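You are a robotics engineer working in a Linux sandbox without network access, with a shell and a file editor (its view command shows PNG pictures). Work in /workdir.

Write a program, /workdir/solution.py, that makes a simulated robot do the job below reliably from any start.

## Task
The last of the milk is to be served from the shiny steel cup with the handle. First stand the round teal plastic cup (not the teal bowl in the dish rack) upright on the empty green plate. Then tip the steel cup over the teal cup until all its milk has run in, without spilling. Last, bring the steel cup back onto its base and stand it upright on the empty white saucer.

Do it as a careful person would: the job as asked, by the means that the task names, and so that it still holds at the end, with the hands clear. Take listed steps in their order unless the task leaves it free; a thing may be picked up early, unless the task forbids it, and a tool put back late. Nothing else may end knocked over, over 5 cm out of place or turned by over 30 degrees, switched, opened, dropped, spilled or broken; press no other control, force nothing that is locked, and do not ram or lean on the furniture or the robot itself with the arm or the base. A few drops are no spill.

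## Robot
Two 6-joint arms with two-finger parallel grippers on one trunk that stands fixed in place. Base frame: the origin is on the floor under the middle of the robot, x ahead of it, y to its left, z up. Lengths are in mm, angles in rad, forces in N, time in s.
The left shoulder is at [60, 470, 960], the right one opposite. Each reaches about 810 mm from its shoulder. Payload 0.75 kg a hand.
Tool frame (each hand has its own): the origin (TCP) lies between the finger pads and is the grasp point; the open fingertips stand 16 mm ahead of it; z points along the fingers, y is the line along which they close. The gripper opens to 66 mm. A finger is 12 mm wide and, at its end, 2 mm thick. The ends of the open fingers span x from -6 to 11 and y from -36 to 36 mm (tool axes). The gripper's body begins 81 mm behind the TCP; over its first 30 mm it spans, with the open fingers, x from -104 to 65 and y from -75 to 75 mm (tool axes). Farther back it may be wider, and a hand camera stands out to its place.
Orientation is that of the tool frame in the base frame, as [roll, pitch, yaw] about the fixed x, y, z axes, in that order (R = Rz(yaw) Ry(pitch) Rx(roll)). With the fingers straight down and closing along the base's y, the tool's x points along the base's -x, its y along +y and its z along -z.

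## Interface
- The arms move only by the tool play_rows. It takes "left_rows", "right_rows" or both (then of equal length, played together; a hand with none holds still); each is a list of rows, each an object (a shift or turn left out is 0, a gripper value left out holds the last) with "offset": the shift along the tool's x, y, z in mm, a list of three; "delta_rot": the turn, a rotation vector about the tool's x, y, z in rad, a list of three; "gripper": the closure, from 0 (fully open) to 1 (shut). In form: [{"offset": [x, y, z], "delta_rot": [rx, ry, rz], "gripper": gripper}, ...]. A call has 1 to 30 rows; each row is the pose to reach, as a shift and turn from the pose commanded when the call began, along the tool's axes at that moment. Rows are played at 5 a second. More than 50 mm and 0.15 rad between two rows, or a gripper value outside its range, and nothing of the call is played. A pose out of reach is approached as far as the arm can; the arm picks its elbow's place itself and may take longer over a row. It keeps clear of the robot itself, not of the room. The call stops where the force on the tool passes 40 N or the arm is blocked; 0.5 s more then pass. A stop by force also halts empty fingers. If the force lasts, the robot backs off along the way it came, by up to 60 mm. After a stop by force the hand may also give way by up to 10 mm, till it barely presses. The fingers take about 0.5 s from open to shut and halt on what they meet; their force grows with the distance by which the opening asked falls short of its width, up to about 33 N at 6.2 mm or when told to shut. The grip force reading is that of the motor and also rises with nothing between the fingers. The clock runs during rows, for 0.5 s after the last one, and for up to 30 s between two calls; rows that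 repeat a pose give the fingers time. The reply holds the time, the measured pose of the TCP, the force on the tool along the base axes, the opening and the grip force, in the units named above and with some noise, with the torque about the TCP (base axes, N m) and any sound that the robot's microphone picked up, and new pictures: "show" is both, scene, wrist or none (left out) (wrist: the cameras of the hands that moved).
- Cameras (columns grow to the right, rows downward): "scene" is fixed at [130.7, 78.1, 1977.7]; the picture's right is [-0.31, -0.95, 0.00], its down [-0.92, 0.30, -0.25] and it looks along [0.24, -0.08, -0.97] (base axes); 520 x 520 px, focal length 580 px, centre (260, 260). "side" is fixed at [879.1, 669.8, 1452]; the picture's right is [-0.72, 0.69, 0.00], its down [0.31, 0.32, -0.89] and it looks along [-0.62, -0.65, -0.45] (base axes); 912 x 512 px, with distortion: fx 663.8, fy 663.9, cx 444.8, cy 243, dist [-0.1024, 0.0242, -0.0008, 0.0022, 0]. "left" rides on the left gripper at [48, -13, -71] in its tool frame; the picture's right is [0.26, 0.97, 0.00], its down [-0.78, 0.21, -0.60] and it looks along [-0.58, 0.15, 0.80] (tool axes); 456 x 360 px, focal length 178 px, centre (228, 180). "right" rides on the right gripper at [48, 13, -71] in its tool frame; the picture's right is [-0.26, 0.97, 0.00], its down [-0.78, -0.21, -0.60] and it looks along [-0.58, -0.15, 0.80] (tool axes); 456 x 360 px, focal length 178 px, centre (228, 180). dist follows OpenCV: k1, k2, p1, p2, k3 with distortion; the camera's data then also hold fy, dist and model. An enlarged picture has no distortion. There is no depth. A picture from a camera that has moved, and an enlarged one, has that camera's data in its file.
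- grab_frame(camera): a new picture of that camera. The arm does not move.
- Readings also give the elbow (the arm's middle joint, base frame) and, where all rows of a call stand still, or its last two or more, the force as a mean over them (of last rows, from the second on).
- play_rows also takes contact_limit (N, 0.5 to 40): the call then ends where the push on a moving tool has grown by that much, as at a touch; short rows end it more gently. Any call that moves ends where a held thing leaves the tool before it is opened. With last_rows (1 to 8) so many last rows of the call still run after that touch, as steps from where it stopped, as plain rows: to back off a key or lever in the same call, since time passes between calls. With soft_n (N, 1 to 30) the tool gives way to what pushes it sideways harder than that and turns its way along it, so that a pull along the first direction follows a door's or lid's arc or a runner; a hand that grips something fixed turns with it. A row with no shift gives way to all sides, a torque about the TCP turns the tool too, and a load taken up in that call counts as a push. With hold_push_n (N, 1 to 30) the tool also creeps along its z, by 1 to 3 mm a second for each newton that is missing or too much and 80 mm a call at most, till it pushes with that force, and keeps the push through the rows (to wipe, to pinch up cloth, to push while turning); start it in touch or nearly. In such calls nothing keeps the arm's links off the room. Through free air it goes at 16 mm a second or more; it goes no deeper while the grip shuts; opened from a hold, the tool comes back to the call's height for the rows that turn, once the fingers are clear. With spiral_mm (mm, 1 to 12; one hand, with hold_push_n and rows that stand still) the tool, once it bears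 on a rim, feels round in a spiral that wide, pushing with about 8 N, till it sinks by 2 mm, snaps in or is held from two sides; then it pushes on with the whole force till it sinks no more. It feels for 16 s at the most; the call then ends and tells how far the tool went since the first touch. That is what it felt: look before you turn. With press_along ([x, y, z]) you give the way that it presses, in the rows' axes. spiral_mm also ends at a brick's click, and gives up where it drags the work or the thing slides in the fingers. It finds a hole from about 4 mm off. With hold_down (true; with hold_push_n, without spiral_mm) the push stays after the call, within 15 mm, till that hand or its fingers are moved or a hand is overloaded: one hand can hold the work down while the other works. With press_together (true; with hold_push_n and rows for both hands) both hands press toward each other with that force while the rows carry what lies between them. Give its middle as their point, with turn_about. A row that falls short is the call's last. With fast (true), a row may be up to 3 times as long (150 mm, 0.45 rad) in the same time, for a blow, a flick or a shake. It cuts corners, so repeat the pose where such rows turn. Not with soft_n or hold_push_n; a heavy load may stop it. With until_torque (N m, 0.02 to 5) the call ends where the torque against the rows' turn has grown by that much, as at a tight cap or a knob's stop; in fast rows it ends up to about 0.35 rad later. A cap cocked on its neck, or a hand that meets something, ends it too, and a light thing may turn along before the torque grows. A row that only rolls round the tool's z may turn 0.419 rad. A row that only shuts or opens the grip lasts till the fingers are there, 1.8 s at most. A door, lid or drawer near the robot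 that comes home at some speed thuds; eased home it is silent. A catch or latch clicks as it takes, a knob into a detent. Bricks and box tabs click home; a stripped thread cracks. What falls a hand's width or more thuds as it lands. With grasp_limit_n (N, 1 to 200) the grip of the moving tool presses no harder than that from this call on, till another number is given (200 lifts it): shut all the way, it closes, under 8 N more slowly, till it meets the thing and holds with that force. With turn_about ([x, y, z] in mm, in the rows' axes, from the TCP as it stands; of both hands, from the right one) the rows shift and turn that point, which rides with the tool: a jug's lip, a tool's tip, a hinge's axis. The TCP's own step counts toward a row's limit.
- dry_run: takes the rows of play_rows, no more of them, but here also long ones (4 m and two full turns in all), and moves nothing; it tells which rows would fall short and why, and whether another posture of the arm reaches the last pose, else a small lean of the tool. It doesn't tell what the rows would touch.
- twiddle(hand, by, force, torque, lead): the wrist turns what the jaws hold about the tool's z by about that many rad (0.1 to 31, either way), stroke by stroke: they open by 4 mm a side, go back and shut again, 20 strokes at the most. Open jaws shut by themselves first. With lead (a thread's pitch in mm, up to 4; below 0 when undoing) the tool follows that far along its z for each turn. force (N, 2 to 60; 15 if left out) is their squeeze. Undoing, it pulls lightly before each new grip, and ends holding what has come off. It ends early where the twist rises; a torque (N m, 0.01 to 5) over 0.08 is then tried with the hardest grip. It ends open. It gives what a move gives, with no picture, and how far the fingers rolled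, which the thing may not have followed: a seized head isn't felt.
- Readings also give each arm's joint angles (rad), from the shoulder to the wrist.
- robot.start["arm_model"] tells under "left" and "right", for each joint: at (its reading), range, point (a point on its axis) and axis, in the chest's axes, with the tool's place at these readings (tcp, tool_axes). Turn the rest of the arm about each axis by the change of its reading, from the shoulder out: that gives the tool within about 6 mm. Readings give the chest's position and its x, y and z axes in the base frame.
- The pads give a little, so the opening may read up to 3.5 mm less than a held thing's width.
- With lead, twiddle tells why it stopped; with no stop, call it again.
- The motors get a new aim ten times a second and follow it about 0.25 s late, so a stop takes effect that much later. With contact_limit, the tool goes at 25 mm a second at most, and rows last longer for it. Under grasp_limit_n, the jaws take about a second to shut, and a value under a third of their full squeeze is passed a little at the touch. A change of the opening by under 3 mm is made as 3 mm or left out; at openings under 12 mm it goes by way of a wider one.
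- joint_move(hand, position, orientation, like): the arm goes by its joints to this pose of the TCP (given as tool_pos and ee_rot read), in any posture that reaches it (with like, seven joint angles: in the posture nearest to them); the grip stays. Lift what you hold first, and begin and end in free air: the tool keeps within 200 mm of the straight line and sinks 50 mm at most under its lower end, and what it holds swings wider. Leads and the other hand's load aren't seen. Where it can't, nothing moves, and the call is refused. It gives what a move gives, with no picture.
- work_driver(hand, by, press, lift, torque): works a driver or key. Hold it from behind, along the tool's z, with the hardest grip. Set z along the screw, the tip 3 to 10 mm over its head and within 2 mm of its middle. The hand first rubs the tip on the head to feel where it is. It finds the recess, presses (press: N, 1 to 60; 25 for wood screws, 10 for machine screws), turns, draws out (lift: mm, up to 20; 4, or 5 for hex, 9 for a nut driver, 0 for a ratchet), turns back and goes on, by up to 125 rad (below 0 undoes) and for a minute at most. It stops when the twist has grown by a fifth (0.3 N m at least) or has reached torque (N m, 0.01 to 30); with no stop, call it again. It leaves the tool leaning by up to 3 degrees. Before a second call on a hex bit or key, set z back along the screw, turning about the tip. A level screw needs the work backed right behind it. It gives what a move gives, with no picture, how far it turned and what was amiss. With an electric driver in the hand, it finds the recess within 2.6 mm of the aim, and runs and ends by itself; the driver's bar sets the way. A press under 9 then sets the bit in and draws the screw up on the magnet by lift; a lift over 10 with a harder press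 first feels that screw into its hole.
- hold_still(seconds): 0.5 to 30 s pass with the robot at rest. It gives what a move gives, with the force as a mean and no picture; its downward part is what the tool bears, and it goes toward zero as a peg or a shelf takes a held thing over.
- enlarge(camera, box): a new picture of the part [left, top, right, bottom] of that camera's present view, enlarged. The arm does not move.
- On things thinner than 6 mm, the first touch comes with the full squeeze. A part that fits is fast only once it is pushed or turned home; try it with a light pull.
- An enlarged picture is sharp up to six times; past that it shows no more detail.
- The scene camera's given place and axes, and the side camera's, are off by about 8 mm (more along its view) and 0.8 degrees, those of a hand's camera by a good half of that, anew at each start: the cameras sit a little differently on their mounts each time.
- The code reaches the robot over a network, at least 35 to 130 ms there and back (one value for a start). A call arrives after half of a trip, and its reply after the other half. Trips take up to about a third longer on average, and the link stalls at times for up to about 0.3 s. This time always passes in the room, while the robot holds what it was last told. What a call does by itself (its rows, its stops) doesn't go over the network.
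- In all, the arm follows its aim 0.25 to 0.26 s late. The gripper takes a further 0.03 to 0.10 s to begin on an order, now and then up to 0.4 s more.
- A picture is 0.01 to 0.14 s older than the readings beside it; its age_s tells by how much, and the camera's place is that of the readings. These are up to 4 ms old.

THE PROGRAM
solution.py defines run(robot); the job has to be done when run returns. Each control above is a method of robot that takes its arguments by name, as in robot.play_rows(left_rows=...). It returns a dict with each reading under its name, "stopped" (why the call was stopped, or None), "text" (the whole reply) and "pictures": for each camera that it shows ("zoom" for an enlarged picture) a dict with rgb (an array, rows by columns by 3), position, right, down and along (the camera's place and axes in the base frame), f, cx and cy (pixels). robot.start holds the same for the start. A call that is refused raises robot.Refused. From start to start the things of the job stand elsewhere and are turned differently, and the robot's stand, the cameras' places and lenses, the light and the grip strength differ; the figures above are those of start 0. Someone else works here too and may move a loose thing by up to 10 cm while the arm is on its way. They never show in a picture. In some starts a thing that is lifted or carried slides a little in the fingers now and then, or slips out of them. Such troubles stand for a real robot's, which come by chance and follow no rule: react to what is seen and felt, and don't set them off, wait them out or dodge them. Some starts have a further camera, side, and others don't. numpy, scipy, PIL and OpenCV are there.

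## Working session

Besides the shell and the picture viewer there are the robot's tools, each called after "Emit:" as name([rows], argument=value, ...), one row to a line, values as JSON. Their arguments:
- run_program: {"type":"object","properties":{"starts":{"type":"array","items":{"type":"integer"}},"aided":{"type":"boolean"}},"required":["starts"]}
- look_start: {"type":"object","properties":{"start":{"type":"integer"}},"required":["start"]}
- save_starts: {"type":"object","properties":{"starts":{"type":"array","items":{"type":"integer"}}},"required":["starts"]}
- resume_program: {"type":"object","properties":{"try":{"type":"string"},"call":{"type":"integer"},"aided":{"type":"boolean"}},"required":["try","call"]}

Start 0 reads:
clock: 0.0
left_tool_pos: [300.0, 470.2, 1158.3]
left_ee_rot: [-3.14, -0.007, 3.14]
left_ft_force: [-0.9, -0.9, -0.6]
left_moment: [0.02, -0.09, -0.01]
left_opening: 66.0
left_grasp_force: 0.1
left_joint angles: [-0.002, -0.337, 0.0, 1.585, 0.002, 1.901, -0.003]
left_elbow: [17.0, 470.1, 1263.1]
right_tool_pos: [300.6, -470.2, 1158.0]
right_ee_rot: [-3.14, -0.007, 3.138]
right_ft_force: [0.1, 0.3, 0.7]
right_moment: [-0.01, 0.03, 0.01]
right_opening: 66.0
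right_grasp_force: 0.0
right_joint angles: [0.0, -0.335, 0.0, 1.585, -0.002, 1.901, 0.002]
right_elbow: [17.0, -470.0, 1262.9]
chest position: [-0.0, 0.0, 960.1]
chest axes: [[1.0, 0.0, 0.0], [0.0, 1.0, 0.0], [0.0, 0.0, 1.0]]
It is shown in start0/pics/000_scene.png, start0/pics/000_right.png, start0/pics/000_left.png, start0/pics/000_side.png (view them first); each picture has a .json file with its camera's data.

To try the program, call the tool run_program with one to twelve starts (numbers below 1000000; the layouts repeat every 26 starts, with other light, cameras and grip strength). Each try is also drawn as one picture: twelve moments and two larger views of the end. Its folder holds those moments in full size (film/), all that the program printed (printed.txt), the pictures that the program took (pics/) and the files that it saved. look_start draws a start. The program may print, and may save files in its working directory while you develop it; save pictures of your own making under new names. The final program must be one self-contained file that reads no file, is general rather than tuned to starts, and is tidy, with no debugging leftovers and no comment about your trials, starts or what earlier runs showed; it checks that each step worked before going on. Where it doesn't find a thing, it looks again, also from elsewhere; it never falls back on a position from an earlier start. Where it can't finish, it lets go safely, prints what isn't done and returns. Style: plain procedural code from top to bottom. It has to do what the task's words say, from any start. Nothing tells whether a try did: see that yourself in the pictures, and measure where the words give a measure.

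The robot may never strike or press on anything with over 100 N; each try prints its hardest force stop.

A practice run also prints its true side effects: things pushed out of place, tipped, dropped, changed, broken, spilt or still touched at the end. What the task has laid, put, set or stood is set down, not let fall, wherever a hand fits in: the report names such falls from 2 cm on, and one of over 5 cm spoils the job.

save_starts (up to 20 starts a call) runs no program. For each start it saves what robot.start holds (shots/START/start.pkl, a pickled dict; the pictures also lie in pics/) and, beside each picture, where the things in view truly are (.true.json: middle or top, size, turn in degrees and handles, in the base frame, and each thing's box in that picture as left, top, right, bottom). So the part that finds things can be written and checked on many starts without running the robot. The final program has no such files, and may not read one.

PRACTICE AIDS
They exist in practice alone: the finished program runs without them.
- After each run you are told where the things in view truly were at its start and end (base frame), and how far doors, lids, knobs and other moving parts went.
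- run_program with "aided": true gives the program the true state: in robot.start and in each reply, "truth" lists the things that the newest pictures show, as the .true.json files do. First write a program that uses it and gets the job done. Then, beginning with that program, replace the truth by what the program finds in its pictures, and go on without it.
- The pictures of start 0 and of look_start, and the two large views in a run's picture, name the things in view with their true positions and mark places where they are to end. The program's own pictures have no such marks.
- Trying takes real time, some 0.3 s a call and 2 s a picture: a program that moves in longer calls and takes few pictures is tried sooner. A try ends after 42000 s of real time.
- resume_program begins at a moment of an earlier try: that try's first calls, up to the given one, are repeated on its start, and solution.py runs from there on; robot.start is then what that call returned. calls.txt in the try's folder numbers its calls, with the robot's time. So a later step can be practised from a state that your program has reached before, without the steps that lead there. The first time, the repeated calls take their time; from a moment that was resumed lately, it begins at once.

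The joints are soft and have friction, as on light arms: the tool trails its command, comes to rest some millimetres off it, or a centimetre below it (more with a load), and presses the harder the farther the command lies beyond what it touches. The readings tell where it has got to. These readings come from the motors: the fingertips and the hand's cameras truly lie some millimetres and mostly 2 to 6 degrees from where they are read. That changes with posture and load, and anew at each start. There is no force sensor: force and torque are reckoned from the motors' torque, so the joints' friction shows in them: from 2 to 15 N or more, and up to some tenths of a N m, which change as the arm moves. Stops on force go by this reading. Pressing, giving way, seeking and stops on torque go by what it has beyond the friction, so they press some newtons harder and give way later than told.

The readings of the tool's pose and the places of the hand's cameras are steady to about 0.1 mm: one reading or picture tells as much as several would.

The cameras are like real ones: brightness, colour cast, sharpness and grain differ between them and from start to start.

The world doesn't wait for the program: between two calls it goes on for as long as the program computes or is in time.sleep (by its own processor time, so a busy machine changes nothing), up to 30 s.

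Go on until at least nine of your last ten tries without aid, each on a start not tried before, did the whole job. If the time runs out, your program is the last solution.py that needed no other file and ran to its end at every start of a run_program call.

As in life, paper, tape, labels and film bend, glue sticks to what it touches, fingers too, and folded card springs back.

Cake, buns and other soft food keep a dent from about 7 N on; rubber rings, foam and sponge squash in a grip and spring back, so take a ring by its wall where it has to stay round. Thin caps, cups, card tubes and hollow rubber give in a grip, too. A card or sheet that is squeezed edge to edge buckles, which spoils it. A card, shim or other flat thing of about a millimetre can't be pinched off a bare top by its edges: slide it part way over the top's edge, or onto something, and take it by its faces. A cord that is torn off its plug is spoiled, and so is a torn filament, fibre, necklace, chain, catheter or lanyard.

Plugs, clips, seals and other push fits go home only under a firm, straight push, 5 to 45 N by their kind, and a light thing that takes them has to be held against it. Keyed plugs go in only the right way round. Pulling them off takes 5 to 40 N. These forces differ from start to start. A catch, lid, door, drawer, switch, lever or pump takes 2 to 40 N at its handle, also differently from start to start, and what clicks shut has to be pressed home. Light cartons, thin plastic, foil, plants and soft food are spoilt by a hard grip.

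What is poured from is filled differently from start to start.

```bash
cd /workdir; ls -laR . | head -50; cat start0/pics/*.json; nproc; free -g; python3 -V; python3 -c "import cv2, scipy, numpy; print(cv2.__version__, scipy.__version__, numpy.__version__)"
```

```text
.:
total 16
drwxr-xr-x  4 agent agent 4096 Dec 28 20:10 .
drwxr-xr-x 22 root  root  4096 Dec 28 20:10 ..
drwxr-xr-x  2 agent agent 4096 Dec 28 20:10 pics
drwxr-xr-x  3 agent agent 4096 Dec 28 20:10 start0

./pics:
total 8
drwxr-xr-x 2 agent agent 4096 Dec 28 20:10 .
drwxr-xr-x 4 agent agent 4096 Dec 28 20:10 ..

./start0:
total 12
drwxr-xr-x 3 agent agent 4096 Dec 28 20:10 .
drwxr-xr-x 4 agent agent 4096 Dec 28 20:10 ..
drwxr-xr-x 2 agent agent 4096 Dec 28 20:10 pics

./start0/pics:
total 1688
drwxr-xr-x 2 agent agent   4096 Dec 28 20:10 .
drwxr-xr-x 3 agent agent   4096 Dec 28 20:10 ..
-rw-r--r-- 1 agent agent    196 Jan  1  1970 000_left.json
-rw-r--r-- 1 agent agent 275285 Jan  1  1970 000_left.png
-rw-r--r-- 1 agent agent    199 Jan  1  1970 000_right.json
-rw-r--r-- 1 agent agent 262681 Jan  1  1970 000_right.png
-rw-r--r-- 1 agent agent    195 Jan  1  1970 000_scene.json
-rw-r--r-- 1 agent agent 413215 Jan  1  1970 000_scene.png
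-rw-r--r-- 1 agent agent    274 Jan  1  1970 000_side.json
-rw-r--r-- 1 agent agent 745287 Jan  1  1970 000_side.png
{"position": [251.6, 456.9, 1229.9], "right": [-0.2533, 0.9674, 0.0001], "down": [0.7811, 0.2044, 0.5901], "along": [0.5708, 0.1495, -0.8074], "f": 177.5, "cx": 228.0, "cy": 180.0, "age_s": 0.039}{"position": [253.3, -457.6, 1229.5], "right": [0.2605, 0.9654, -0.0047], "down": [0.7797, -0.2074, 0.5908], "along": [0.5695, -0.1575, -0.8067], "f": 177.5, "cx": 228.0, "cy": 180.0, "age_s": 0.024}{"position": [130.7, 78.1, 1977.7], "right": [-0.3149, -0.9491, 0.0], "down": [-0.9192, 0.305, -0.2489], "along": [0.2363, -0.0784, -0.9685], "f": 580.0, "cx": 260.0, "cy": 260.0, "age_s": 0.064}{"position": [879.1, 669.8, 1452.0], "right": [-0.7215, 0.6924, 0.0], "down": [0.3099, 0.323, -0.8942], "along": [-0.6192, -0.6452, -0.4476], "f": 663.8, "cx": 444.8, "cy": 243.0, "fy": 663.9, "dist": [-0.1024, 0.0242, -0.0008, 0.0022, 0], "model": "radial", "age_s": 0.092}2
               total        used        free      shared  buff/cache   available
Mem:               3           0           3           0           0           3
Swap:              0           0           0
Python 3.13.15
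4.12.0 1.16.1 2.3.5
```

View /workdir/start0/pics/000_scene.png

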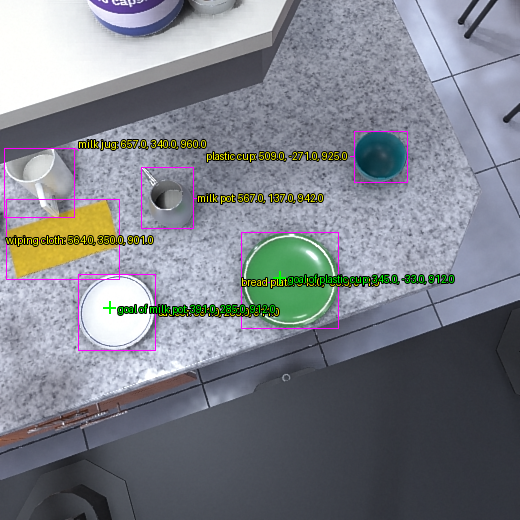

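View /workdir/start0/pics/000_side.png

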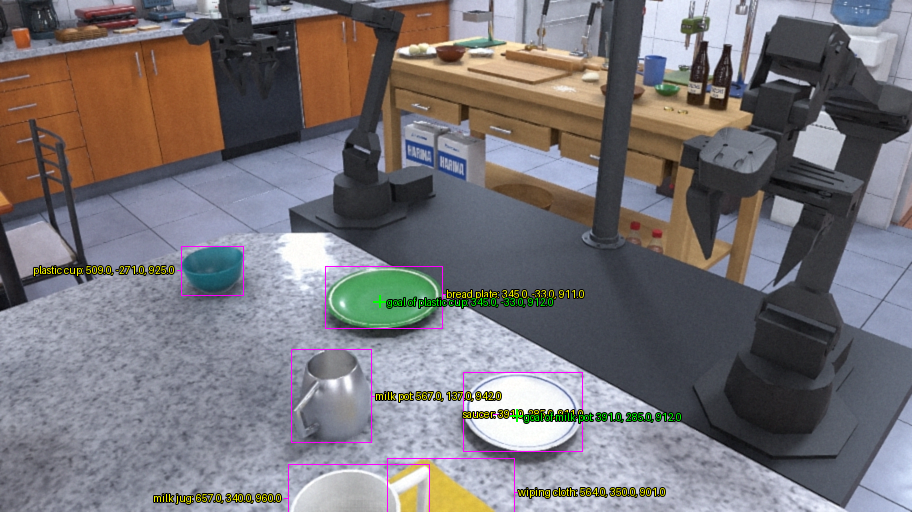

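View /workdir/start0/pics/000_left.png

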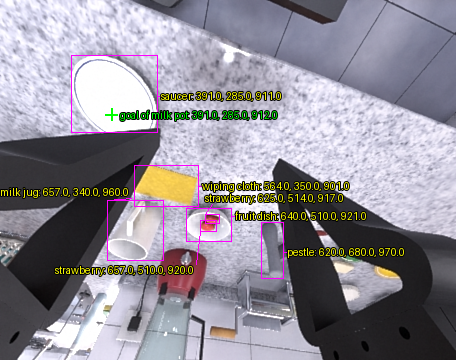

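View /workdir/start0/pics/000_right.png

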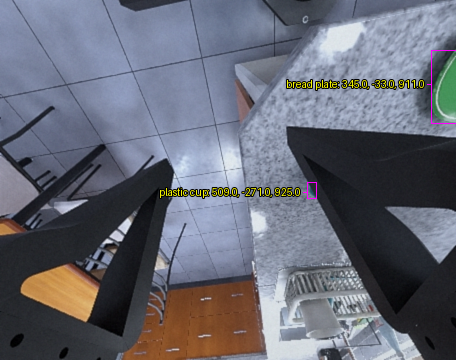

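Emit:
save_starts(starts=[0,1,2,3,4,5,6,7,8,9,10,11,12,13,14,15,16,17,18,19])

```text
shots/0: start.pkl, pics/000_scene.true.json, pics/000_right.true.json, pics/000_left.true.json, pics/000_side.true.json
shots/1: start.pkl, pics/000_scene.true.json, pics/000_right.true.json, pics/000_left.true.json, pics/000_side.true.json
shots/2: start.pkl, pics/000_scene.true.json, pics/000_right.true.json, pics/000_left.true.json, pics/000_side.true.json
shots/3: start.pkl, pics/000_scene.true.json, pics/000_right.true.json, pics/000_left.true.json, pics/000_side.true.json
shots/4: start.pkl, pics/000_scene.true.json, pics/000_right.true.json, pics/000_left.true.json, pics/000_side.true.json
shots/5: start.pkl, pics/000_scene.true.json, pics/000_right.true.json, pics/000_left.true.json, pics/000_side.true.json
shots/6: start.pkl, pics/000_scene.true.json, pics/000_right.true.json, pics/000_left.true.json, pics/000_side.true.json
shots/7: start.pkl, pics/000_scene.true.json, pics/000_right.true.json, pics/000_left.true.json, pics/000_side.true.json
shots/8: start.pkl, pics/000_scene.true.json, pics/000_right.true.json, pics/000_left.true.json, pics/000_side.true.json
shots/9: start.pkl, pics/000_scene.true.json, pics/000_right.true.json, pics/000_left.true.json, pics/000_side.true.json
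shots/10: start.pkl, pics/000_scene.true.json, pics/000_right.true.json, pics/000_left.true.json, pics/000_side.true.json
shots/11: start.pkl, pics/000_scene.true.json, pics/000_right.true.json, pics/000_left.true.json, pics/000_side.true.json
shots/12: start.pkl, pics/000_scene.true.json, pics/000_right.true.json, pics/000_left.true.json, pics/000_side.true.json
shots/13: start.pkl, pics/000_scene.true.json, pics/000_right.true.json, pics/000_left.true.json, pics/000_side.true.json
shots/14: start.pkl, pics/000_scene.true.json, pics/000_right.true.json, pics/000_left.true.json, pics/000_side.true.json
shots/15: start.pkl, pics/000_scene.true.json, pics/000_right.true.json, pics/000_left.true.json, pics/000_side.true.json
shots/16: start.pkl, pics/000_scene.true.json, pics/000_right.true.json, pics/000_left.true.json, pics/000_side.true.json
shots/17: start.pkl, pics/000_scene.true.json, pics/000_right.true.json, pics/000_left.true.json, pics/000_side.true.json
shots/18: start.pkl, pics/000_scene.true.json, pics/000_right.true.json, pics/000_left.true.json, pics/000_side.true.json
shots/19: start.pkl, pics/000_scene.true.json, pics/000_right.true.json, pics/000_left.true.json, pics/000_side.true.json
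```

```bash
cd /workdir; ls -R shots/0; cat shots/0/pics/000_scene.true.json; echo; python3 -c "
import pickle
s=pickle.load(open('shots/0/start.pkl','rb'))
for k,v in s.items():
    if k=='pictures':
        for c,p in v.items(): print(c,{a:(b if a!='rgb' else b.shape) for a,b in p.items()})
    else: print(k,':',v)
"
```

```text
shots/0:
pics
start.pkl

shots/0/pics:
000_left.json
000_left.png
000_left.true.json
000_right.json
000_right.png
000_right.true.json
000_scene.json
000_scene.png
000_scene.true.json
000_side.json
000_side.png
000_side.true.json
{"time_s": 0.0, "things": [{"name": "plastic cup", "centre": [509.0, -271.0, 925.0], "size": [100.0, 95.0, 51.0], "yaw": 111.0, "tilt": 0, "foot_top_z": [900.0, 951.0], "box": [354, 131, 407, 182]}, {"name": "bread plate", "centre": [345.0, -33.0, 911.0], "size": [180.0, 180.0, 23.0], "yaw": 155.0, "tilt": 0, "foot_top_z": [900.0, 923.0], "box": [241, 232, 338, 328]}, {"name": "milk pot", "centre": [567.0, 137.0, 942.0], "size": [120.0, 84.0, 85.0], "yaw": -159.0, "tilt": 0, "foot_top_z": [900.0, 985.0], "box": [141, 167, 193, 228]}, {"name": "saucer", "centre": [391.0, 285.0, 911.0], "size": [140.0, 140.0, 23.0], "yaw": -105.0, "tilt": 0, "foot_top_z": [900.0, 923.0], "box": [78, 274, 155, 350]}, {"name": "wiping cloth", "centre": [564.0, 350.0, 901.0], "corners": [[613.0, 249.0, 901.0], [616.0, 450.0, 901.0], [516.0, 451.0, 901.0], [514.0, 253.0, 901.0]], "top_z": 908.0, "own_corners": [[516.0, 451.0, 901.0], [514.0, 253.0, 901.0], [519.0, 250.0, 903.0], [517.0, 449.0, 904.0]], "lies_open": 0.53, "box": [6, 199, 119, 279]}, {"name": "strawberry", "centre": [625.0, 514.0, 917.0], "size": [38.0, 30.0, 26.0], "yaw": -91.0, "tilt": 15, "foot_top_z": [898.0, 935.0]}, {"name": "fruit dish", "centre": [640.0, 510.0, 921.0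], "size": [120.0, 114.0, 41.0], "yaw": -90.0, "tilt": 0, "foot_top_z": [900.0, 941.0]}, {"name": "strawberry", "centre": [657.0, 510.0, 920.0], "size": [40.0, 32.0, 27.0], "yaw": -90.0, "tilt": 0, "foot_top_z": [906.0, 933.0]}, {"name": "pestle", "centre": [620.0, 680.0, 970.0], "size": [46.0, 46.0, 140.0], "yaw": -90.0, "tilt": 0, "foot_top_z": [900.0, 1040.0]}, {"name": "milk jug", "centre": [657.0, 340.0, 960.0], "size": [137.0, 86.0, 120.0], "yaw": 0.0, "tilt": 0, "foot_top_z": [900.0, 1020.0], "box": [4, 148, 74, 217]}]}
stopped : None
text : clock: 0.0
left_tool_pos: [300.0, 470.2, 1158.3]
left_ee_rot: [-3.14, -0.007, 3.14]
left_ft_force: [-0.9, -0.9, -0.6]
left_moment: [0.02, -0.09, -0.01]
left_opening: 66.0
left_grasp_force: 0.1
left_joint angles: [-0.002, -0.337, 0.0, 1.585, 0.002, 1.901, -0.003]
left_elbow: [17.0, 470.1, 1263.1]
right_tool_pos: [300.6, -470.2, 1158.0]
right_ee_rot: [-3.14, -0.007, 3.138]
right_ft_force: [0.1, 0.3, 0.7]
right_moment: [-0.01, 0.03, 0.01]
right_opening: 66.0
right_grasp_force: 0.0
right_joint angles: [0.0, -0.335, 0.0, 1.585, -0.002, 1.901, 0.002]
right_elbow: [17.0, -470.0, 1262.9]
chest position: [-0.0, 0.0, 960.1]
chest axes: [[1.0, 0.0, 0.0], [0.0, 1.0, 0.0], [0.0, 0.0, 1.0]]
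clock : 0.0
left_tool_pos : [300.0, 470.2, 1158.3]
left_ee_rot : [-3.14, -0.007, 3.14]
left_ft_force : [-0.9, -0.9, -0.6]
left_moment : [0.02, -0.09, -0.01]
left_opening : 66.0
left_grasp_force : 0.1
left_joint angles : [-0.002, -0.337, 0.0, 1.585, 0.002, 1.901, -0.003]
left_elbow : [17.0, 470.1, 1263.1]
right_tool_pos : [300.6, -470.2, 1158.0]
right_ee_rot : [-3.14, -0.007, 3.138]
right_ft_force : [0.1, 0.3, 0.7]
right_moment : [-0.01, 0.03, 0.01]
right_opening : 66.0
right_grasp_force : 0.0
right_joint angles : [0.0, -0.335, 0.0, 1.585, -0.002, 1.901, 0.002]
right_elbow : [17.0, -470.0, 1262.9]
chest position : [-0.0, 0.0, 960.1]
chest axes : [[1.0, 0.0, 0.0], [0.0, 1.0, 0.0], [0.0, 0.0, 1.0]]
scene {'position': array([ 130.7,   78.1, 1977.7]), 'right': array([-0.3149, -0.9491,  0.    ]), 'down': array([-0.9192,  0.305 , -0.2489]), 'along': array([ 0.2363, -0.0784, -0.9685]), 'f': 580.0, 'cx': 260.0, 'cy': 260.0, 'age_s': 0.064, 'rgb': (520, 520, 3)}
right {'position': array([ 253.3, -457.6, 1229.5]), 'right': array([ 0.2605,  0.9654, -0.0047]), 'down': array([ 0.7797, -0.2074,  0.5908]), 'along': array([ 0.5695, -0.1575, -0.8067]), 'f': 177.5, 'cx': 228.0, 'cy': 180.0, 'age_s': 0.024, 'rgb': (360, 456, 3)}
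left {'position': array([ 251.6,  456.9, 1229.9]), 'right': array([-2.533e-01,  9.674e-01,  1.000e-04]), 'down': array([0.7811, 0.2044, 0.5901]), 'along': array([ 0.5708,  0.1495, -0.8074]), 'f': 177.5, 'cx': 228.0, 'cy': 180.0, 'age_s': 0.039, 'rgb': (360, 456, 3)}
side {'position': array([ 879.1,  669.8, 1452. ]), 'right': array([-0.7215,  0.6924,  0.    ]), 'down': array([ 0.3099,  0.323 , -0.8942]), 'along': array([-0.6192, -0.6452, -0.4476]), 'f': 663.8, 'cx': 444.8, 'cy': 243.0, 'fy': 663.9, 'dist': array([-0.1024,  0.0242, -0.0008,  0.0022,  0.    ]), 'model': 'radial', 'age_s': 0.092, 'rgb': (512, 912, 3)}
arm_model : {'left': {'at': [-0.00175, -0.3372, 0.0, 1.58493, 0.0014, 1.90154, -0.00367], 'range': [[-3.05433, 3.05433], [-1.81514, 1.22173], [0.0, 0.0], [0.03491, 3.10669], [-3.05433, 3.05433], [-1.8326, 2.19911], [-3.05433, 3.05433]], 'point': [[60.0, 470.0, -48.0], [60.0, 470.0, 0.0], [60.0, 470.0, 0.0], [17.0, 469.9, 302.8], [206.6, 470.2, 366.3], [301.4, 470.4, 398.1], [300.6, 470.3, 293.3]], 'axis': [[0.0, 0.0, -1.0], [-0.0017, 1.0, 0.0], [0.0, 0.0, 0.0], [-0.0017, 1.0, 0.0], [-0.9483, -0.0016, -0.3175], [-0.0013, 1.0, -0.0013], [0.0076, 0.0013, 1.0]], 'slides': [False, False, False, False, False, False, False], 'tcp': [300.0, 470.2, 198.3], 'tool_axes': [[-1.0, 0.0016, 0.0068], [0.0016, 1.0, -0.0013], [-0.0068, -0.0013, -1.0]]}, 'right': {'at': [0.00035, -0.33563, 0.0, 1.58458, -0.00192, 1.90066, 0.00262], 'range': [[-3.05433, 3.05433], [-1.81514, 1.22173], [0.0, 0.0], [0.03491, 3.10669], [-3.05433, 3.05433], [-1.8326, 2.19911], [-3.05433, 3.05433]], 'point': [[60.0, -470.0, -48.1], [60.0, -470.0, 0.0], [60.0, -470.0, 0.0], [17.4, -470.0, 302.9], [207.1, -469.9, 366.2], [302.0, -469.9, 397.8], [301.2, -470.1, 293.1]], 'axis': [[0.0, 0.0, 1.0], [-0.0004,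 1.0, 0.0], [0.0, 0.0, 0.0], [-0.0004, 1.0, 0.0], [0.9486, 0.0004, 0.3164], [0.0002, 1.0, -0.0018], [-0.0079, -0.0018, -1.0]], 'slides': [False, False, False, False, False, False, False], 'tcp': [300.5, -470.3, 198.1], 'tool_axes': [[-1.0, 0.0036, 0.0071], [0.0036, 1.0, -0.0019], [-0.0071, -0.0018, -1.0]]}}
```

Emit:
save_starts(starts=[20,21,22,23,24,25,26,27,28,29,30,31,32,33,34,35,36,37,38,39])

```text
shots/20: start.pkl, pics/000_scene.true.json, pics/000_right.true.json, pics/000_left.true.json, pics/000_side.true.json
shots/21: start.pkl, pics/000_scene.true.json, pics/000_right.true.json, pics/000_left.true.json, pics/000_side.true.json
shots/22: start.pkl, pics/000_scene.true.json, pics/000_right.true.json, pics/000_left.true.json, pics/000_side.true.json
shots/23: start.pkl, pics/000_scene.true.json, pics/000_right.true.json, pics/000_left.true.json, pics/000_side.true.json
shots/24: start.pkl, pics/000_scene.true.json, pics/000_right.true.json, pics/000_left.true.json, pics/000_side.true.json
shots/25: start.pkl, pics/000_scene.true.json, pics/000_right.true.json, pics/000_left.true.json, pics/000_side.true.json
shots/26: start.pkl, pics/000_scene.true.json, pics/000_right.true.json, pics/000_left.true.json, pics/000_side.true.json
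shots/27: start.pkl, pics/000_scene.true.json, pics/000_right.true.json, pics/000_left.true.json, pics/000_side.true.json
shots/28: start.pkl, pics/000_scene.true.json, pics/000_right.true.json, pics/000_left.true.json, pics/000_side.true.json
shots/29: start.pkl, pics/000_scene.true.json, pics/000_right.true.json, pics/000_left.true.json, pics/000_side.true.json
shots/30: start.pkl, pics/000_scene.true.json, pics/000_right.true.json, pics/000_left.true.json, pics/000_side.true.json
shots/31: start.pkl, pics/000_scene.true.json, pics/000_right.true.json, pics/000_left.true.json, pics/000_side.true.json
shots/32: start.pkl, pics/000_scene.true.json, pics/000_right.true.json, pics/000_left.true.json, pics/000_side.true.json
shots/33: start.pkl, pics/000_scene.true.json, pics/000_right.true.json, pics/000_left.true.json, pics/000_side.true.json
shots/34: start.pkl, pics/000_scene.true.json, pics/000_right.true.json, pics/000_left.true.json, pics/000_side.true.json
shots/35: start.pkl, pics/000_scene.true.json, pics/000_right.true.json, pics/000_left.true.json, pics/000_side.true.json
shots/36: start.pkl, pics/000_scene.true.json, pics/000_right.true.json, pics/000_left.true.json, pics/000_side.true.json
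shots/37: start.pkl, pics/000_scene.true.json, pics/000_right.true.json, pics/000_left.true.json, pics/000_side.true.json
shots/38: start.pkl, pics/000_scene.true.json, pics/000_right.true.json, pics/000_left.true.json, pics/000_side.true.json
shots/39: start.pkl, pics/000_scene.true.json, pics/000_right.true.json, pics/000_left.true.json, pics/000_side.true.json
```

```bash
cd /workdir; mkdir -p dev view; cat > dev/lay.py <<'E'
import json,pickle,numpy as np,cv2
ims=[]
for i in range(40):
    t=json.load(open(f'shots/{i}/pics/000_scene.true.json'))
    s=pickle.load(open(f'shots/{i}/start.pkl','rb'))
    d={}
    for th in t['things']: d.setdefault(th['name'],th)
    o=f"{i:2d} "
    for n in ['plastic cup','bread plate','milk pot','saucer']:
        th=d.get(n)
        o+=f" | {n[:6]} {[int(x) for x in th['centre']]} {[int(x) for x in th['size']]} y{int(th['yaw'])}" if th else ' | none'
    print(o, list(s['pictures']))
    print('      ',[(th['name'],[int(x) for x in th['centre']]) for th in t['things'] if th['name'] not in ['plastic cup','bread plate','milk pot','saucer']])
    print('      ', s['pictures']['scene']['position'], s['pictures']['scene']['f'], s['left_tool_pos'], s['right_tool_pos'], s['chest position'])
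    ims.append(cv2.putText(s['pictures']['scene']['rgb'][:,:,::-1].copy(),str(i),(10,500),0,1,(0,0,255),2))
for k in range(0,36,12):
    cv2.imwrite(f'view/scenes{k}.png',np.vstack([np.hstack(ims[k+4*r:k+4*r+4]) for r in range(3)]))
E
python3 dev/lay.py
```

```text
 0  | plasti [509, -271, 925] [100, 95, 51] y111 | bread  [345, -33, 911] [180, 180, 23] y155 | milk p [567, 137, 942] [120, 84, 85] y-159 | saucer [391, 285, 911] [140, 140, 23] y-105 ['scene', 'right', 'left', 'side']
       [('wiping cloth', [564, 350, 901]), ('strawberry', [625, 514, 917]), ('fruit dish', [640, 510, 921]), ('strawberry', [657, 510, 920]), ('pestle', [620, 680, 970]), ('milk jug', [657, 340, 960])]
       [ 130.7   78.1 1977.7] 580.0 [300.0, 470.2, 1158.3] [300.6, -470.2, 1158.0] [-0.0, 0.0, 960.1]
 1  | plasti [590, -70, 925] [100, 95, 51] y-72 | bread  [372, -92, 911] [180, 180, 23] y-61 | milk p [584, 68, 942] [120, 84, 85] y167 | saucer [377, 281, 911] [140, 140, 23] y7 ['scene', 'right', 'left', 'side']
       [('wiping cloth', [564, 350, 901]), ('strawberry', [625, 514, 917]), ('fruit dish', [640, 510, 921]), ('strawberry', [657, 510, 920]), ('pestle', [620, 680, 970]), ('milk jug', [657, 340, 960])]
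       [ 360.  -261.6 1979. ] 705.1 [300.6, 470.1, 1158.3] [300.6, -470.5, 1158.4] [-0.1, -0.1, 960.0]
 2  | plasti [613, -105, 925] [100, 95, 51] y4 | bread  [434, -158, 911] [180, 180, 23] y86 | milk p [582, 72, 942] [120, 84, 85] y153 | saucer [335, 157, 911] [140, 140, 23] y-21 ['scene', 'right', 'left', 'side']
       [('wiping cloth', [564, 350, 901]), ('strawberry', [625, 514, 917]), ('fruit dish', [640, 510, 921]), ('strawberry', [657, 510, 920]), ('pestle', [620, 680, 970]), ('milk jug', [657, 340, 960])]
       [ 242.5 -327.1 1946.4] 585.2 [300.7, 470.2, 1158.0] [300.3, -469.8, 1158.8] [-0.0, 0.1, 960.0]
 3  | plasti [664, -324, 925] [100, 95, 51] y-130 | bread  [353, -323, 911] [180, 180, 23] y126 | milk p [606, -157, 942] [120, 84, 85] y-61 | saucer [410, 61, 911] [140, 140, 23] y-174 ['scene', 'right', 'left', 'side']
       [('pestle', [620, 480, 970]), ('dried chilli', [560, 630, 906]), ('balm tin', [445, -184, 1589]), ('dried chilli', [595, 629, 904]), ('balm tin', [485, -233, 1589])]
       [ 201.2 -204.4 2011.8] 523.7 [300.8, 470.2, 1193.2] [273.2, -226.1, 1197.0] [0.2, -0.0, 960.0]
 4  | plasti [612, -278, 925] [100, 95, 51] y14 | bread  [378, -281, 911] [180, 180, 23] y88 | milk p [568, -36, 942] [120, 84, 85] y22 | saucer [417, 153, 911] [140, 140, 23] y-23 ['scene', 'right', 'left', 'side']
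       [('pestle', [620, 580, 970]), ('strawberry', [625, 414, 917]), ('balm tin', [445, -84, 1589]), ('fruit dish', [640, 410, 921]), ('wiping cloth', [564, 250, 901])]
       [ 187.8    9.5 1999.7] 580.4 [301.1, 470.5, 1193.8] [287.0, -207.6, 1197.4] [-0.0, -0.2, 959.9]
 5  | plasti [596, -250, 925] [100, 95, 51] y109 | bread  [400, 17, 911] [180, 180, 23] y-22 | milk p [651, 97, 942] [120, 84, 85] y91 | saucer [449, 277, 911] [140, 140, 23] y23 ['scene', 'right', 'left', 'side']
       [('wiping cloth', [614, 400, 901])]
       [ 305.8  -93.3 2012.4] 523.0 [300.7, 469.6, 1157.9] [300.4, -470.5, 1158.4] [-0.0, 0.2, 959.9]
 6  | plasti [614, -17, 925] [100, 95, 51] y148 | bread  [348, -22, 911] [180, 180, 23] y73 | milk p [519, 192, 942] [120, 84, 85] y-91 | saucer [322, 193, 911] [140, 140, 23] y-108 ['scene', 'right', 'left', 'side']
       []
       [ 325.7 -296.7 1948.8] 622.7 [280.6, 217.0, 1197.4] [300.7, -470.3, 1158.3] [-0.3, -0.1, 959.9]
 7  | plasti [652, -313, 925] [100, 95, 51] y-113 | bread  [364, -283, 911] [180, 180, 23] y165 | milk p [600, -149, 942] [120, 84, 85] y-127 | saucer [349, 81, 911] [140, 140, 23] y39 ['scene', 'right', 'left', 'side']
       [('pestle', [620, 480, 970]), ('dried chilli', [560, 630, 906]), ('dried chilli', [595, 629, 904])]
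       [ 225.4 -438.4 2114.9] 590.5 [300.9, 470.2, 1194.7] [184.7, -709.9, 1190.3] [0.1, -0.0, 960.0]
 8  | plasti [682, -318, 925] [100, 95, 51] y34 | bread  [364, -290, 911] [180, 180, 23] y15 | milk p [628, -121, 942] [120, 84, 85] y-144 | saucer [406, 96, 911] [140, 140, 23] y-107 ['scene', 'right', 'left', 'side']
       [('pestle', [620, 480, 970]), ('dried chilli', [560, 630, 906]), ('dried chilli', [595, 629, 904])]
       [ 186.7 -350.5 2126.6] 581.5 [301.1, 469.7, 1194.5] [192.2, -705.4, 1190.8] [-0.1, -0.1, 960.0]
 9  | plasti [674, -377, 925] [100, 95, 51] y57 | bread  [343, -263, 911] [180, 180, 23] y175 | milk p [598, -198, 942] [120, 84, 85] y-15 | saucer [329, 49, 911] [140, 140, 23] y17 ['scene', 'right', 'left', 'side']
       [('pestle', [620, 480, 970]), ('dried chilli', [560, 630, 906]), ('dried chilli', [595, 629, 904])]
       [ 294.  -350.5 2038.5] 476.8 [300.6, 469.6, 1194.6] [265.8, -324.0, 1197.8] [0.1, -0.0, 959.9]
10  | plasti [618, -243, 925] [100, 95, 51] y-159 | bread  [356, -194, 911] [180, 180, 23] y-153 | milk p [453, 32, 942] [120, 84, 85] y-30 | saucer [320, 210, 911] [140, 140, 23] y97 ['scene', 'right', 'left', 'side']
       [('pestle', [620, 580, 970]), ('strawberry', [625, 413, 917]), ('fruit dish', [640, 410, 921])]
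       [ 131.3  322.  1981. ] 656.9 [301.1, 470.2, 1193.7] [260.8, -127.3, 1196.6] [-0.1, -0.1, 959.8]
11  | plasti [568, -280, 925] [100, 95, 51] y28 | bread  [347, -73, 911] [180, 180, 23] y88 | milk p [615, 14, 942] [120, 84, 85] y56 | saucer [349, 195, 911] [140, 140, 23] y-6 ['scene', 'right', 'left', 'side']
       [('wiping cloth', [564, 350, 901]), ('strawberry', [625, 514, 917]), ('fruit dish', [640, 510, 921]), ('pestle', [620, 680, 970])]
       [ 151.2  -79.4 1990.2] 551.2 [300.9, 469.8, 1194.9] [254.2, -140.6, 1196.8] [-0.0, -0.2, 959.9]
12  | plasti [598, -138, 925] [100, 95, 51] y-163 | bread  [354, -82, 911] [180, 180, 23] y108 | milk p [513, 103, 942] [120, 84, 85] y162 | saucer [307, 143, 911] [140, 140, 23] y-10 ['scene', 'right', 'left', 'side']
       [('wiping cloth', [564, 300, 901]), ('strawberry', [625, 464, 917]), ('pestle', [620, 630, 970]), ('fruit dish', [640, 460, 921]), ('strawberry', [657, 460, 920])]
       [  67.6  -24.1 1965.3] 377.7 [300.4, 470.2, 1158.3] [300.9, -469.6, 1158.0] [0.1, -0.1, 959.9]
13  | plasti [461, -168, 925] [100, 95, 51] y151 | bread  [413, 23, 911] [180, 180, 23] y10 | milk p [675, 179, 942] [120, 84, 85] y165 | saucer [422, 232, 911] [140, 140, 23] y-172 ['scene', 'right', 'left', 'side']
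       []
       [ 330.  -238.5 1949.7] 647.6 [260.6, 128.9, 1196.7] [300.5, -470.2, 1158.1] [0.0, 0.0, 960.0]
14  | plasti [536, -124, 925] [100, 95, 51] y157 | bread  [351, -10, 911] [180, 180, 23] y-84 | milk p [546, 83, 942] [120, 84, 85] y-113 | saucer [341, 324, 911] [140, 140, 23] y177 ['scene', 'right', 'left', 'side']
       [('balm tin', [445, 116, 1589]), ('balm tin', [485, 67, 1589])]
       [ 428.8 -260.7 1978.4] 618.9 [301.8, 186.5, 1197.4] [300.6, -470.1, 1158.3] [-0.0, -0.1, 960.0]
15  | plasti [615, -86, 925] [100, 95, 51] y89 | bread  [343, -60, 911] [180, 180, 23] y-5 | milk p [533, 119, 942] [120, 84, 85] y-3 | saucer [323, 237, 911] [140, 140, 23] y-94 ['scene', 'right', 'left', 'side']
       []
       [ 188.1 -356.4 1916.5] 566.8 [251.0, 146.4, 1196.7] [300.4, -470.1, 1158.3] [-0.0, -0.1, 960.1]
16  | plasti [630, -390, 925] [100, 95, 51] y-14 | bread  [365, -331, 911] [180, 180, 23] y-134 | milk p [624, -140, 942] [120, 84, 85] y167 | saucer [337, 54, 911] [140, 140, 23] y-50 ['scene', 'right', 'left', 'side']
       [('pestle', [620, 480, 970]), ('dried chilli', [560, 630, 906]), ('dried chilli', [595, 629, 904])]
       [  19.  -249.9 2101.3] 581.3 [300.8, 469.7, 1194.1] [171.4, -716.5, 1189.7] [-0.1, 0.1, 960.2]
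17  | plasti [614, -181, 925] [100, 95, 51] y-131 | bread  [346, -210, 911] [180, 180, 23] y61 | milk p [592, -13, 942] [120, 84, 85] y-6 | saucer [320, 173, 911] [140, 140, 23] y-90 ['scene', 'right', 'left', 'side']
       [('pestle', [620, 580, 970]), ('strawberry', [625, 413, 917]), ('fruit dish', [640, 410, 921]), ('wiping cloth', [564, 250, 901])]
       [ 149.7   59.2 1970.6] 545.8 [301.0, 470.0, 1193.8] [288.5, -206.4, 1197.5] [-0.1, -0.2, 959.9]
18  | plasti [597, -234, 925] [100, 95, 51] y-13 | bread  [371, -68, 911] [180, 180, 23] y-12 | milk p [607, 130, 942] [120, 84, 85] y41 | saucer [368, 294, 911] [140, 140, 23] y12 ['scene', 'right', 'left', 'side']
       []
       [ 195.2  -53.7 1953.2] 473.2 [254.0, 140.9, 1196.9] [261.4, -126.6, 1196.8] [-0.2, 0.2, 960.1]
19  | plasti [634, -245, 925] [100, 95, 51] y-63 | bread  [347, -233, 911] [180, 180, 23] y104 | milk p [586, 36, 942] [120, 84, 85] y153 | saucer [382, 184, 911] [140, 140, 23] y-163 ['scene', 'right', 'left', 'side']
       [('pestle', [620, 580, 970]), ('strawberry', [625, 414, 917]), ('fruit dish', [640, 410, 921]), ('balm tin', [445, -84, 1589])]
       [ 164.1 -177.2 1975.1] 478.2 [301.2, 470.1, 1193.2] [250.8, -146.0, 1197.1] [-0.1, 0.0, 960.1]
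20  | plasti [567, -185, 925] [100, 95, 51] y-131 | bread  [345, -194, 911] [180, 180, 23] y-105 | milk p [554, 61, 942] [120, 84, 85] y-115 | saucer [329, 118, 911] [140, 140, 23] y-151 ['scene', 'right', 'left', 'side']
       [('pestle', [620, 580, 970]), ('strawberry', [625, 413, 917]), ('fruit dish', [640, 410, 921])]
       [ 182.8  101.5 1978.3] 655.3 [300.5, 470.2, 1193.1] [299.5, -189.4, 1197.4] [0.0, 0.1, 960.0]
21  | plasti [570, -224, 925] [100, 95, 51] y50 | bread  [344, -278, 911] [180, 180, 23] y-51 | milk p [559, -52, 942] [120, 84, 85] y-143 | saucer [327, 196, 911] [140, 140, 23] y-17 ['scene', 'right', 'left', 'side']
       [('pestle', [620, 580, 970]), ('strawberry', [625, 413, 917]), ('fruit dish', [640, 410, 921])]
       [ 182.9  302.5 1961.4] 674.4 [300.6, 469.5, 1194.5] [290.9, -202.7, 1197.4] [0.1, 0.0, 960.0]
22  | plasti [642, -126, 925] [100, 95, 51] y-164 | bread  [440, -105, 911] [180, 180, 23] y30 | milk p [597, 123, 942] [120, 84, 85] y-127 | saucer [327, 133, 911] [140, 140, 23] y171 ['scene', 'right', 'left', 'side']
       [('wiping cloth', [564, 350, 901]), ('strawberry', [625, 514, 917]), ('fruit dish', [640, 510, 921]), ('pestle', [620, 680, 970]), ('strawberry', [657, 510, 920]), ('milk jug', [657, 340, 960])]
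       [ 191.  -181.9 1977.7] 571.3 [300.3, 469.8, 1158.6] [300.8, -470.2, 1157.7] [0.0, 0.1, 960.0]
23  | plasti [607, -231, 925] [100, 95, 51] y-178 | bread  [398, -133, 911] [180, 180, 23] y-3 | milk p [587, 43, 942] [120, 84, 85] y-1 | saucer [356, 215, 911] [140, 140, 23] y172 ['scene', 'right', 'left', 'side']
       [('wiping cloth', [614, 300, 901]), ('strawberry', [675, 464, 917]), ('pestle', [670, 630, 970])]
       [ 118.6   48.2 1978.9] 598.7 [300.2, 469.6, 1158.3] [300.0, -469.7, 1158.2] [0.0, 0.2, 960.1]
24  | plasti [597, -23, 925] [100, 95, 51] y28 | bread  [386, -52, 911] [180, 180, 23] y-101 | milk p [585, 190, 942] [120, 84, 85] y-161 | saucer [315, 226, 911] [140, 140, 23] y-23 ['scene', 'right', 'left', 'side']
       [('wiping cloth', [564, 400, 901])]
       [ 142.8 -257.4 1940.4] 614.3 [289.2, 205.0, 1197.0] [300.4, -470.5, 1158.4] [0.0, 0.1, 960.1]
25  | plasti [651, -190, 925] [100, 95, 51] y169 | bread  [371, -252, 911] [180, 180, 23] y-7 | milk p [547, 36, 942] [120, 84, 85] y150 | saucer [366, 210, 911] [140, 140, 23] y103 ['scene', 'right', 'left', 'side']
       [('pestle', [620, 580, 970]), ('strawberry', [625, 414, 917]), ('fruit dish', [640, 410, 921])]
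       [ 141.1  251.8 1920. ] 600.8 [300.6, 470.3, 1194.5] [299.5, -190.2, 1197.6] [-0.2, -0.0, 960.1]
26  | plasti [509, -271, 925] [100, 95, 51] y111 | bread  [345, -33, 911] [180, 180, 23] y155 | milk p [567, 137, 942] [120, 84, 85] y-159 | saucer [391, 285, 911] [140, 140, 23] y-105 ['scene', 'right', 'left', 'side']
       [('wiping cloth', [564, 350, 901]), ('strawberry', [625, 514, 917]), ('fruit dish', [640, 510, 921]), ('strawberry', [657, 510, 920]), ('pestle', [620, 680, 970]), ('milk jug', [657, 340, 960])]
       [ 216.   126.7 1990.6] 516.8 [300.0, 470.0, 1158.3] [300.6, -470.3, 1158.1] [-0.0, 0.2, 960.1]
27  | plasti [590, -70, 925] [100, 95, 51] y-72 | bread  [372, -92, 911] [180, 180, 23] y-61 | milk p [584, 68, 942] [120, 84, 85] y167 | saucer [377, 281, 911] [140, 140, 23] y7 ['scene', 'right', 'left', 'side']
       [('wiping cloth', [564, 350, 901]), ('strawberry', [625, 514, 917]), ('fruit dish', [640, 510, 921]), ('strawberry', [657, 510, 920]), ('pestle', [620, 680, 970]), ('milk jug', [657, 340, 960])]
       [ 261.9 -181.4 1990.6] 624.2 [300.7, 470.0, 1158.5] [300.6, -470.6, 1158.4] [-0.0, 0.0, 959.8]
28  | plasti [613, -105, 925] [100, 95, 51] y4 | bread  [434, -158, 911] [180, 180, 23] y86 | milk p [582, 72, 942] [120, 84, 85] y153 | saucer [335, 157, 911] [140, 140, 23] y-21 ['scene', 'right', 'left', 'side']
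       []
       [1037.3 -586.2 1831.8] 714.3 [257.2, 133.0, 1197.2] [261.2, -126.6, 1196.5] [-0.0, -0.1, 960.0]
29  | plasti [664, -324, 925] [100, 95, 51] y-130 | bread  [353, -323, 911] [180, 180, 23] y126 | milk p [606, -157, 942] [120, 84, 85] y-61 | saucer [410, 61, 911] [140, 140, 23] y-174 ['scene', 'right', 'left', 'side']
       [('pestle', [620, 480, 970]), ('dried chilli', [560, 630, 906]), ('dried chilli', [595, 629, 904])]
       [  36.2 -190.6 2104.7] 692.2 [301.0, 470.3, 1193.6] [180.3, -712.1, 1190.1] [0.0, 0.2, 959.8]
30  | plasti [612, -278, 925] [100, 95, 51] y14 | bread  [378, -281, 911] [180, 180, 23] y88 | milk p [568, -36, 942] [120, 84, 85] y22 | saucer [417, 153, 911] [140, 140, 23] y-23 ['scene', 'right', 'left', 'side']
       [('pestle', [620, 580, 970]), ('strawberry', [625, 414, 917]), ('fruit dish', [640, 410, 921]), ('balm tin', [445, -84, 1589])]
       [ 237.8  -24.8 2008.1] 574.9 [300.9, 470.4, 1194.1] [278.6, -219.2, 1197.5] [0.1, 0.0, 959.8]
31  | plasti [596, -250, 925] [100, 95, 51] y109 | bread  [400, 17, 911] [180, 180, 23] y-22 | milk p [651, 97, 942] [120, 84, 85] y91 | saucer [449, 277, 911] [140, 140, 23] y23 ['scene', 'right', 'left', 'side']
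       [('wiping cloth', [614, 400, 901])]
       [ 241.8  286.6 1973.4] 545.6 [300.9, 469.7, 1196.0] [259.9, -129.3, 1197.1] [0.1, 0.2, 959.8]
32  | plasti [614, -17, 925] [100, 95, 51] y148 | bread  [348, -22, 911] [180, 180, 23] y73 | milk p [519, 192, 942] [120, 84, 85] y-91 | saucer [322, 193, 911] [140, 140, 23] y-108 ['scene', 'right', 'left', 'side']
       []
       [ 120.5  -92.7 1935.1] 466.5 [293.6, 199.8, 1196.6] [300.8, -470.3, 1158.4] [0.0, 0.1, 960.1]
33  | plasti [652, -313, 925] [100, 95, 51] y-113 | bread  [364, -283, 911] [180, 180, 23] y165 | milk p [600, -149, 942] [120, 84, 85] y-127 | saucer [349, 81, 911] [140, 140, 23] y39 ['scene', 'right', 'left', 'side']
       [('pestle', [620, 480, 970]), ('dried chilli', [560, 630, 906]), ('balm tin', [445, -184, 1589]), ('dried chilli', [595, 629, 904])]
       [  80.6    3.4 2009.3] 430.9 [301.0, 470.2, 1195.0] [300.6, -291.6, 1197.9] [-0.2, -0.2, 960.0]
34  | plasti [682, -318, 925] [100, 95, 51] y34 | bread  [364, -290, 911] [180, 180, 23] y15 | milk p [628, -122, 942] [120, 84, 85] y-144 | saucer [406, 96, 911] [140, 140, 23] y-107 ['scene', 'right', 'left', 'side']
       [('pestle', [620, 480, 970]), ('dried chilli', [560, 630, 906]), ('dried chilli', [595, 629, 904])]
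       [ 288.9  649.  1851.5] 714.3 [301.1, 469.8, 1194.5] [274.3, -224.3, 1197.4] [0.1, -0.1, 960.0]
35  | plasti [674, -377, 925] [100, 95, 51] y57 | bread  [343, -263, 911] [180, 180, 23] y175 | milk p [598, -197, 942] [120, 84, 85] y-15 | saucer [329, 49, 911] [140, 140, 23] y17 ['scene', 'right', 'left', 'side']
       [('pestle', [620, 480, 970]), ('dried chilli', [560, 630, 906]), ('balm tin', [445, -184, 1589]), ('dried chilli', [595, 629, 904])]
       [ 127.8  -95.3 2065.1] 714.3 [300.6, 469.8, 1194.4] [293.9, -298.4, 1197.5] [0.0, -0.1, 960.1]
36  | plasti [618, -243, 925] [100, 95, 51] y-159 | bread  [356, -194, 911] [180, 180, 23] y-153 | milk p [453, 32, 942] [120, 84, 85] y-30 | saucer [320, 210, 911] [140, 140, 23] y97 ['scene', 'right', 'left', 'side']
       [('pestle', [620, 580, 970]), ('strawberry', [625, 414, 917]), ('balm tin', [445, -84, 1589]), ('fruit dish', [640, 410, 921])]
       [ 197.9 -217.7 1981.4] 459.7 [300.9, 470.2, 1193.9] [260.2, -128.3, 1196.8] [0.0, -0.1, 959.8]
37  | plasti [568, -280, 925] [100, 95, 51] y28 | bread  [347, -73, 911] [180, 180, 23] y88 | milk p [615, 14, 942] [120, 84, 85] y56 | saucer [349, 195, 911] [140, 140, 23] y-6 ['scene', 'right', 'left', 'side']
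       [('wiping cloth', [564, 350, 901]), ('strawberry', [625, 514, 917]), ('fruit dish', [640, 510, 921]), ('pestle', [620, 680, 970])]
       [  64.1  -45.  1967. ] 431.3 [300.9, 469.9, 1194.8] [253.9, -141.4, 1196.9] [-0.1, 0.1, 960.0]
38  | plasti [598, -138, 925] [100, 95, 51] y-163 | bread  [354, -82, 911] [180, 180, 23] y108 | milk p [513, 103, 942] [120, 84, 85] y162 | saucer [307, 143, 911] [140, 140, 23] y-10 ['scene', 'right', 'left', 'side']
       [('wiping cloth', [564, 300, 901]), ('strawberry', [625, 464, 917]), ('pestle', [620, 630, 970]), ('fruit dish', [640, 460, 921]), ('strawberry', [657, 460, 920])]
       [ 158.2   31.7 1990.3] 670.0 [300.4, 470.3, 1158.2] [300.8, -469.5, 1158.3] [0.0, 0.1, 960.1]
39  | plasti [461, -168, 925] [100, 95, 51] y151 | bread  [413, 23, 911] [180, 180, 23] y10 | milk p [675, 179, 942] [120, 84, 85] y165 | saucer [422, 232, 911] [140, 140, 23] y-172 ['scene', 'right', 'left', 'side']
       []
       [ 418.9 -419.4 1908.8] 703.5 [261.4, 127.3, 1196.5] [300.5, -470.1, 1158.1] [-0.1, 0.0, 960.2]
```

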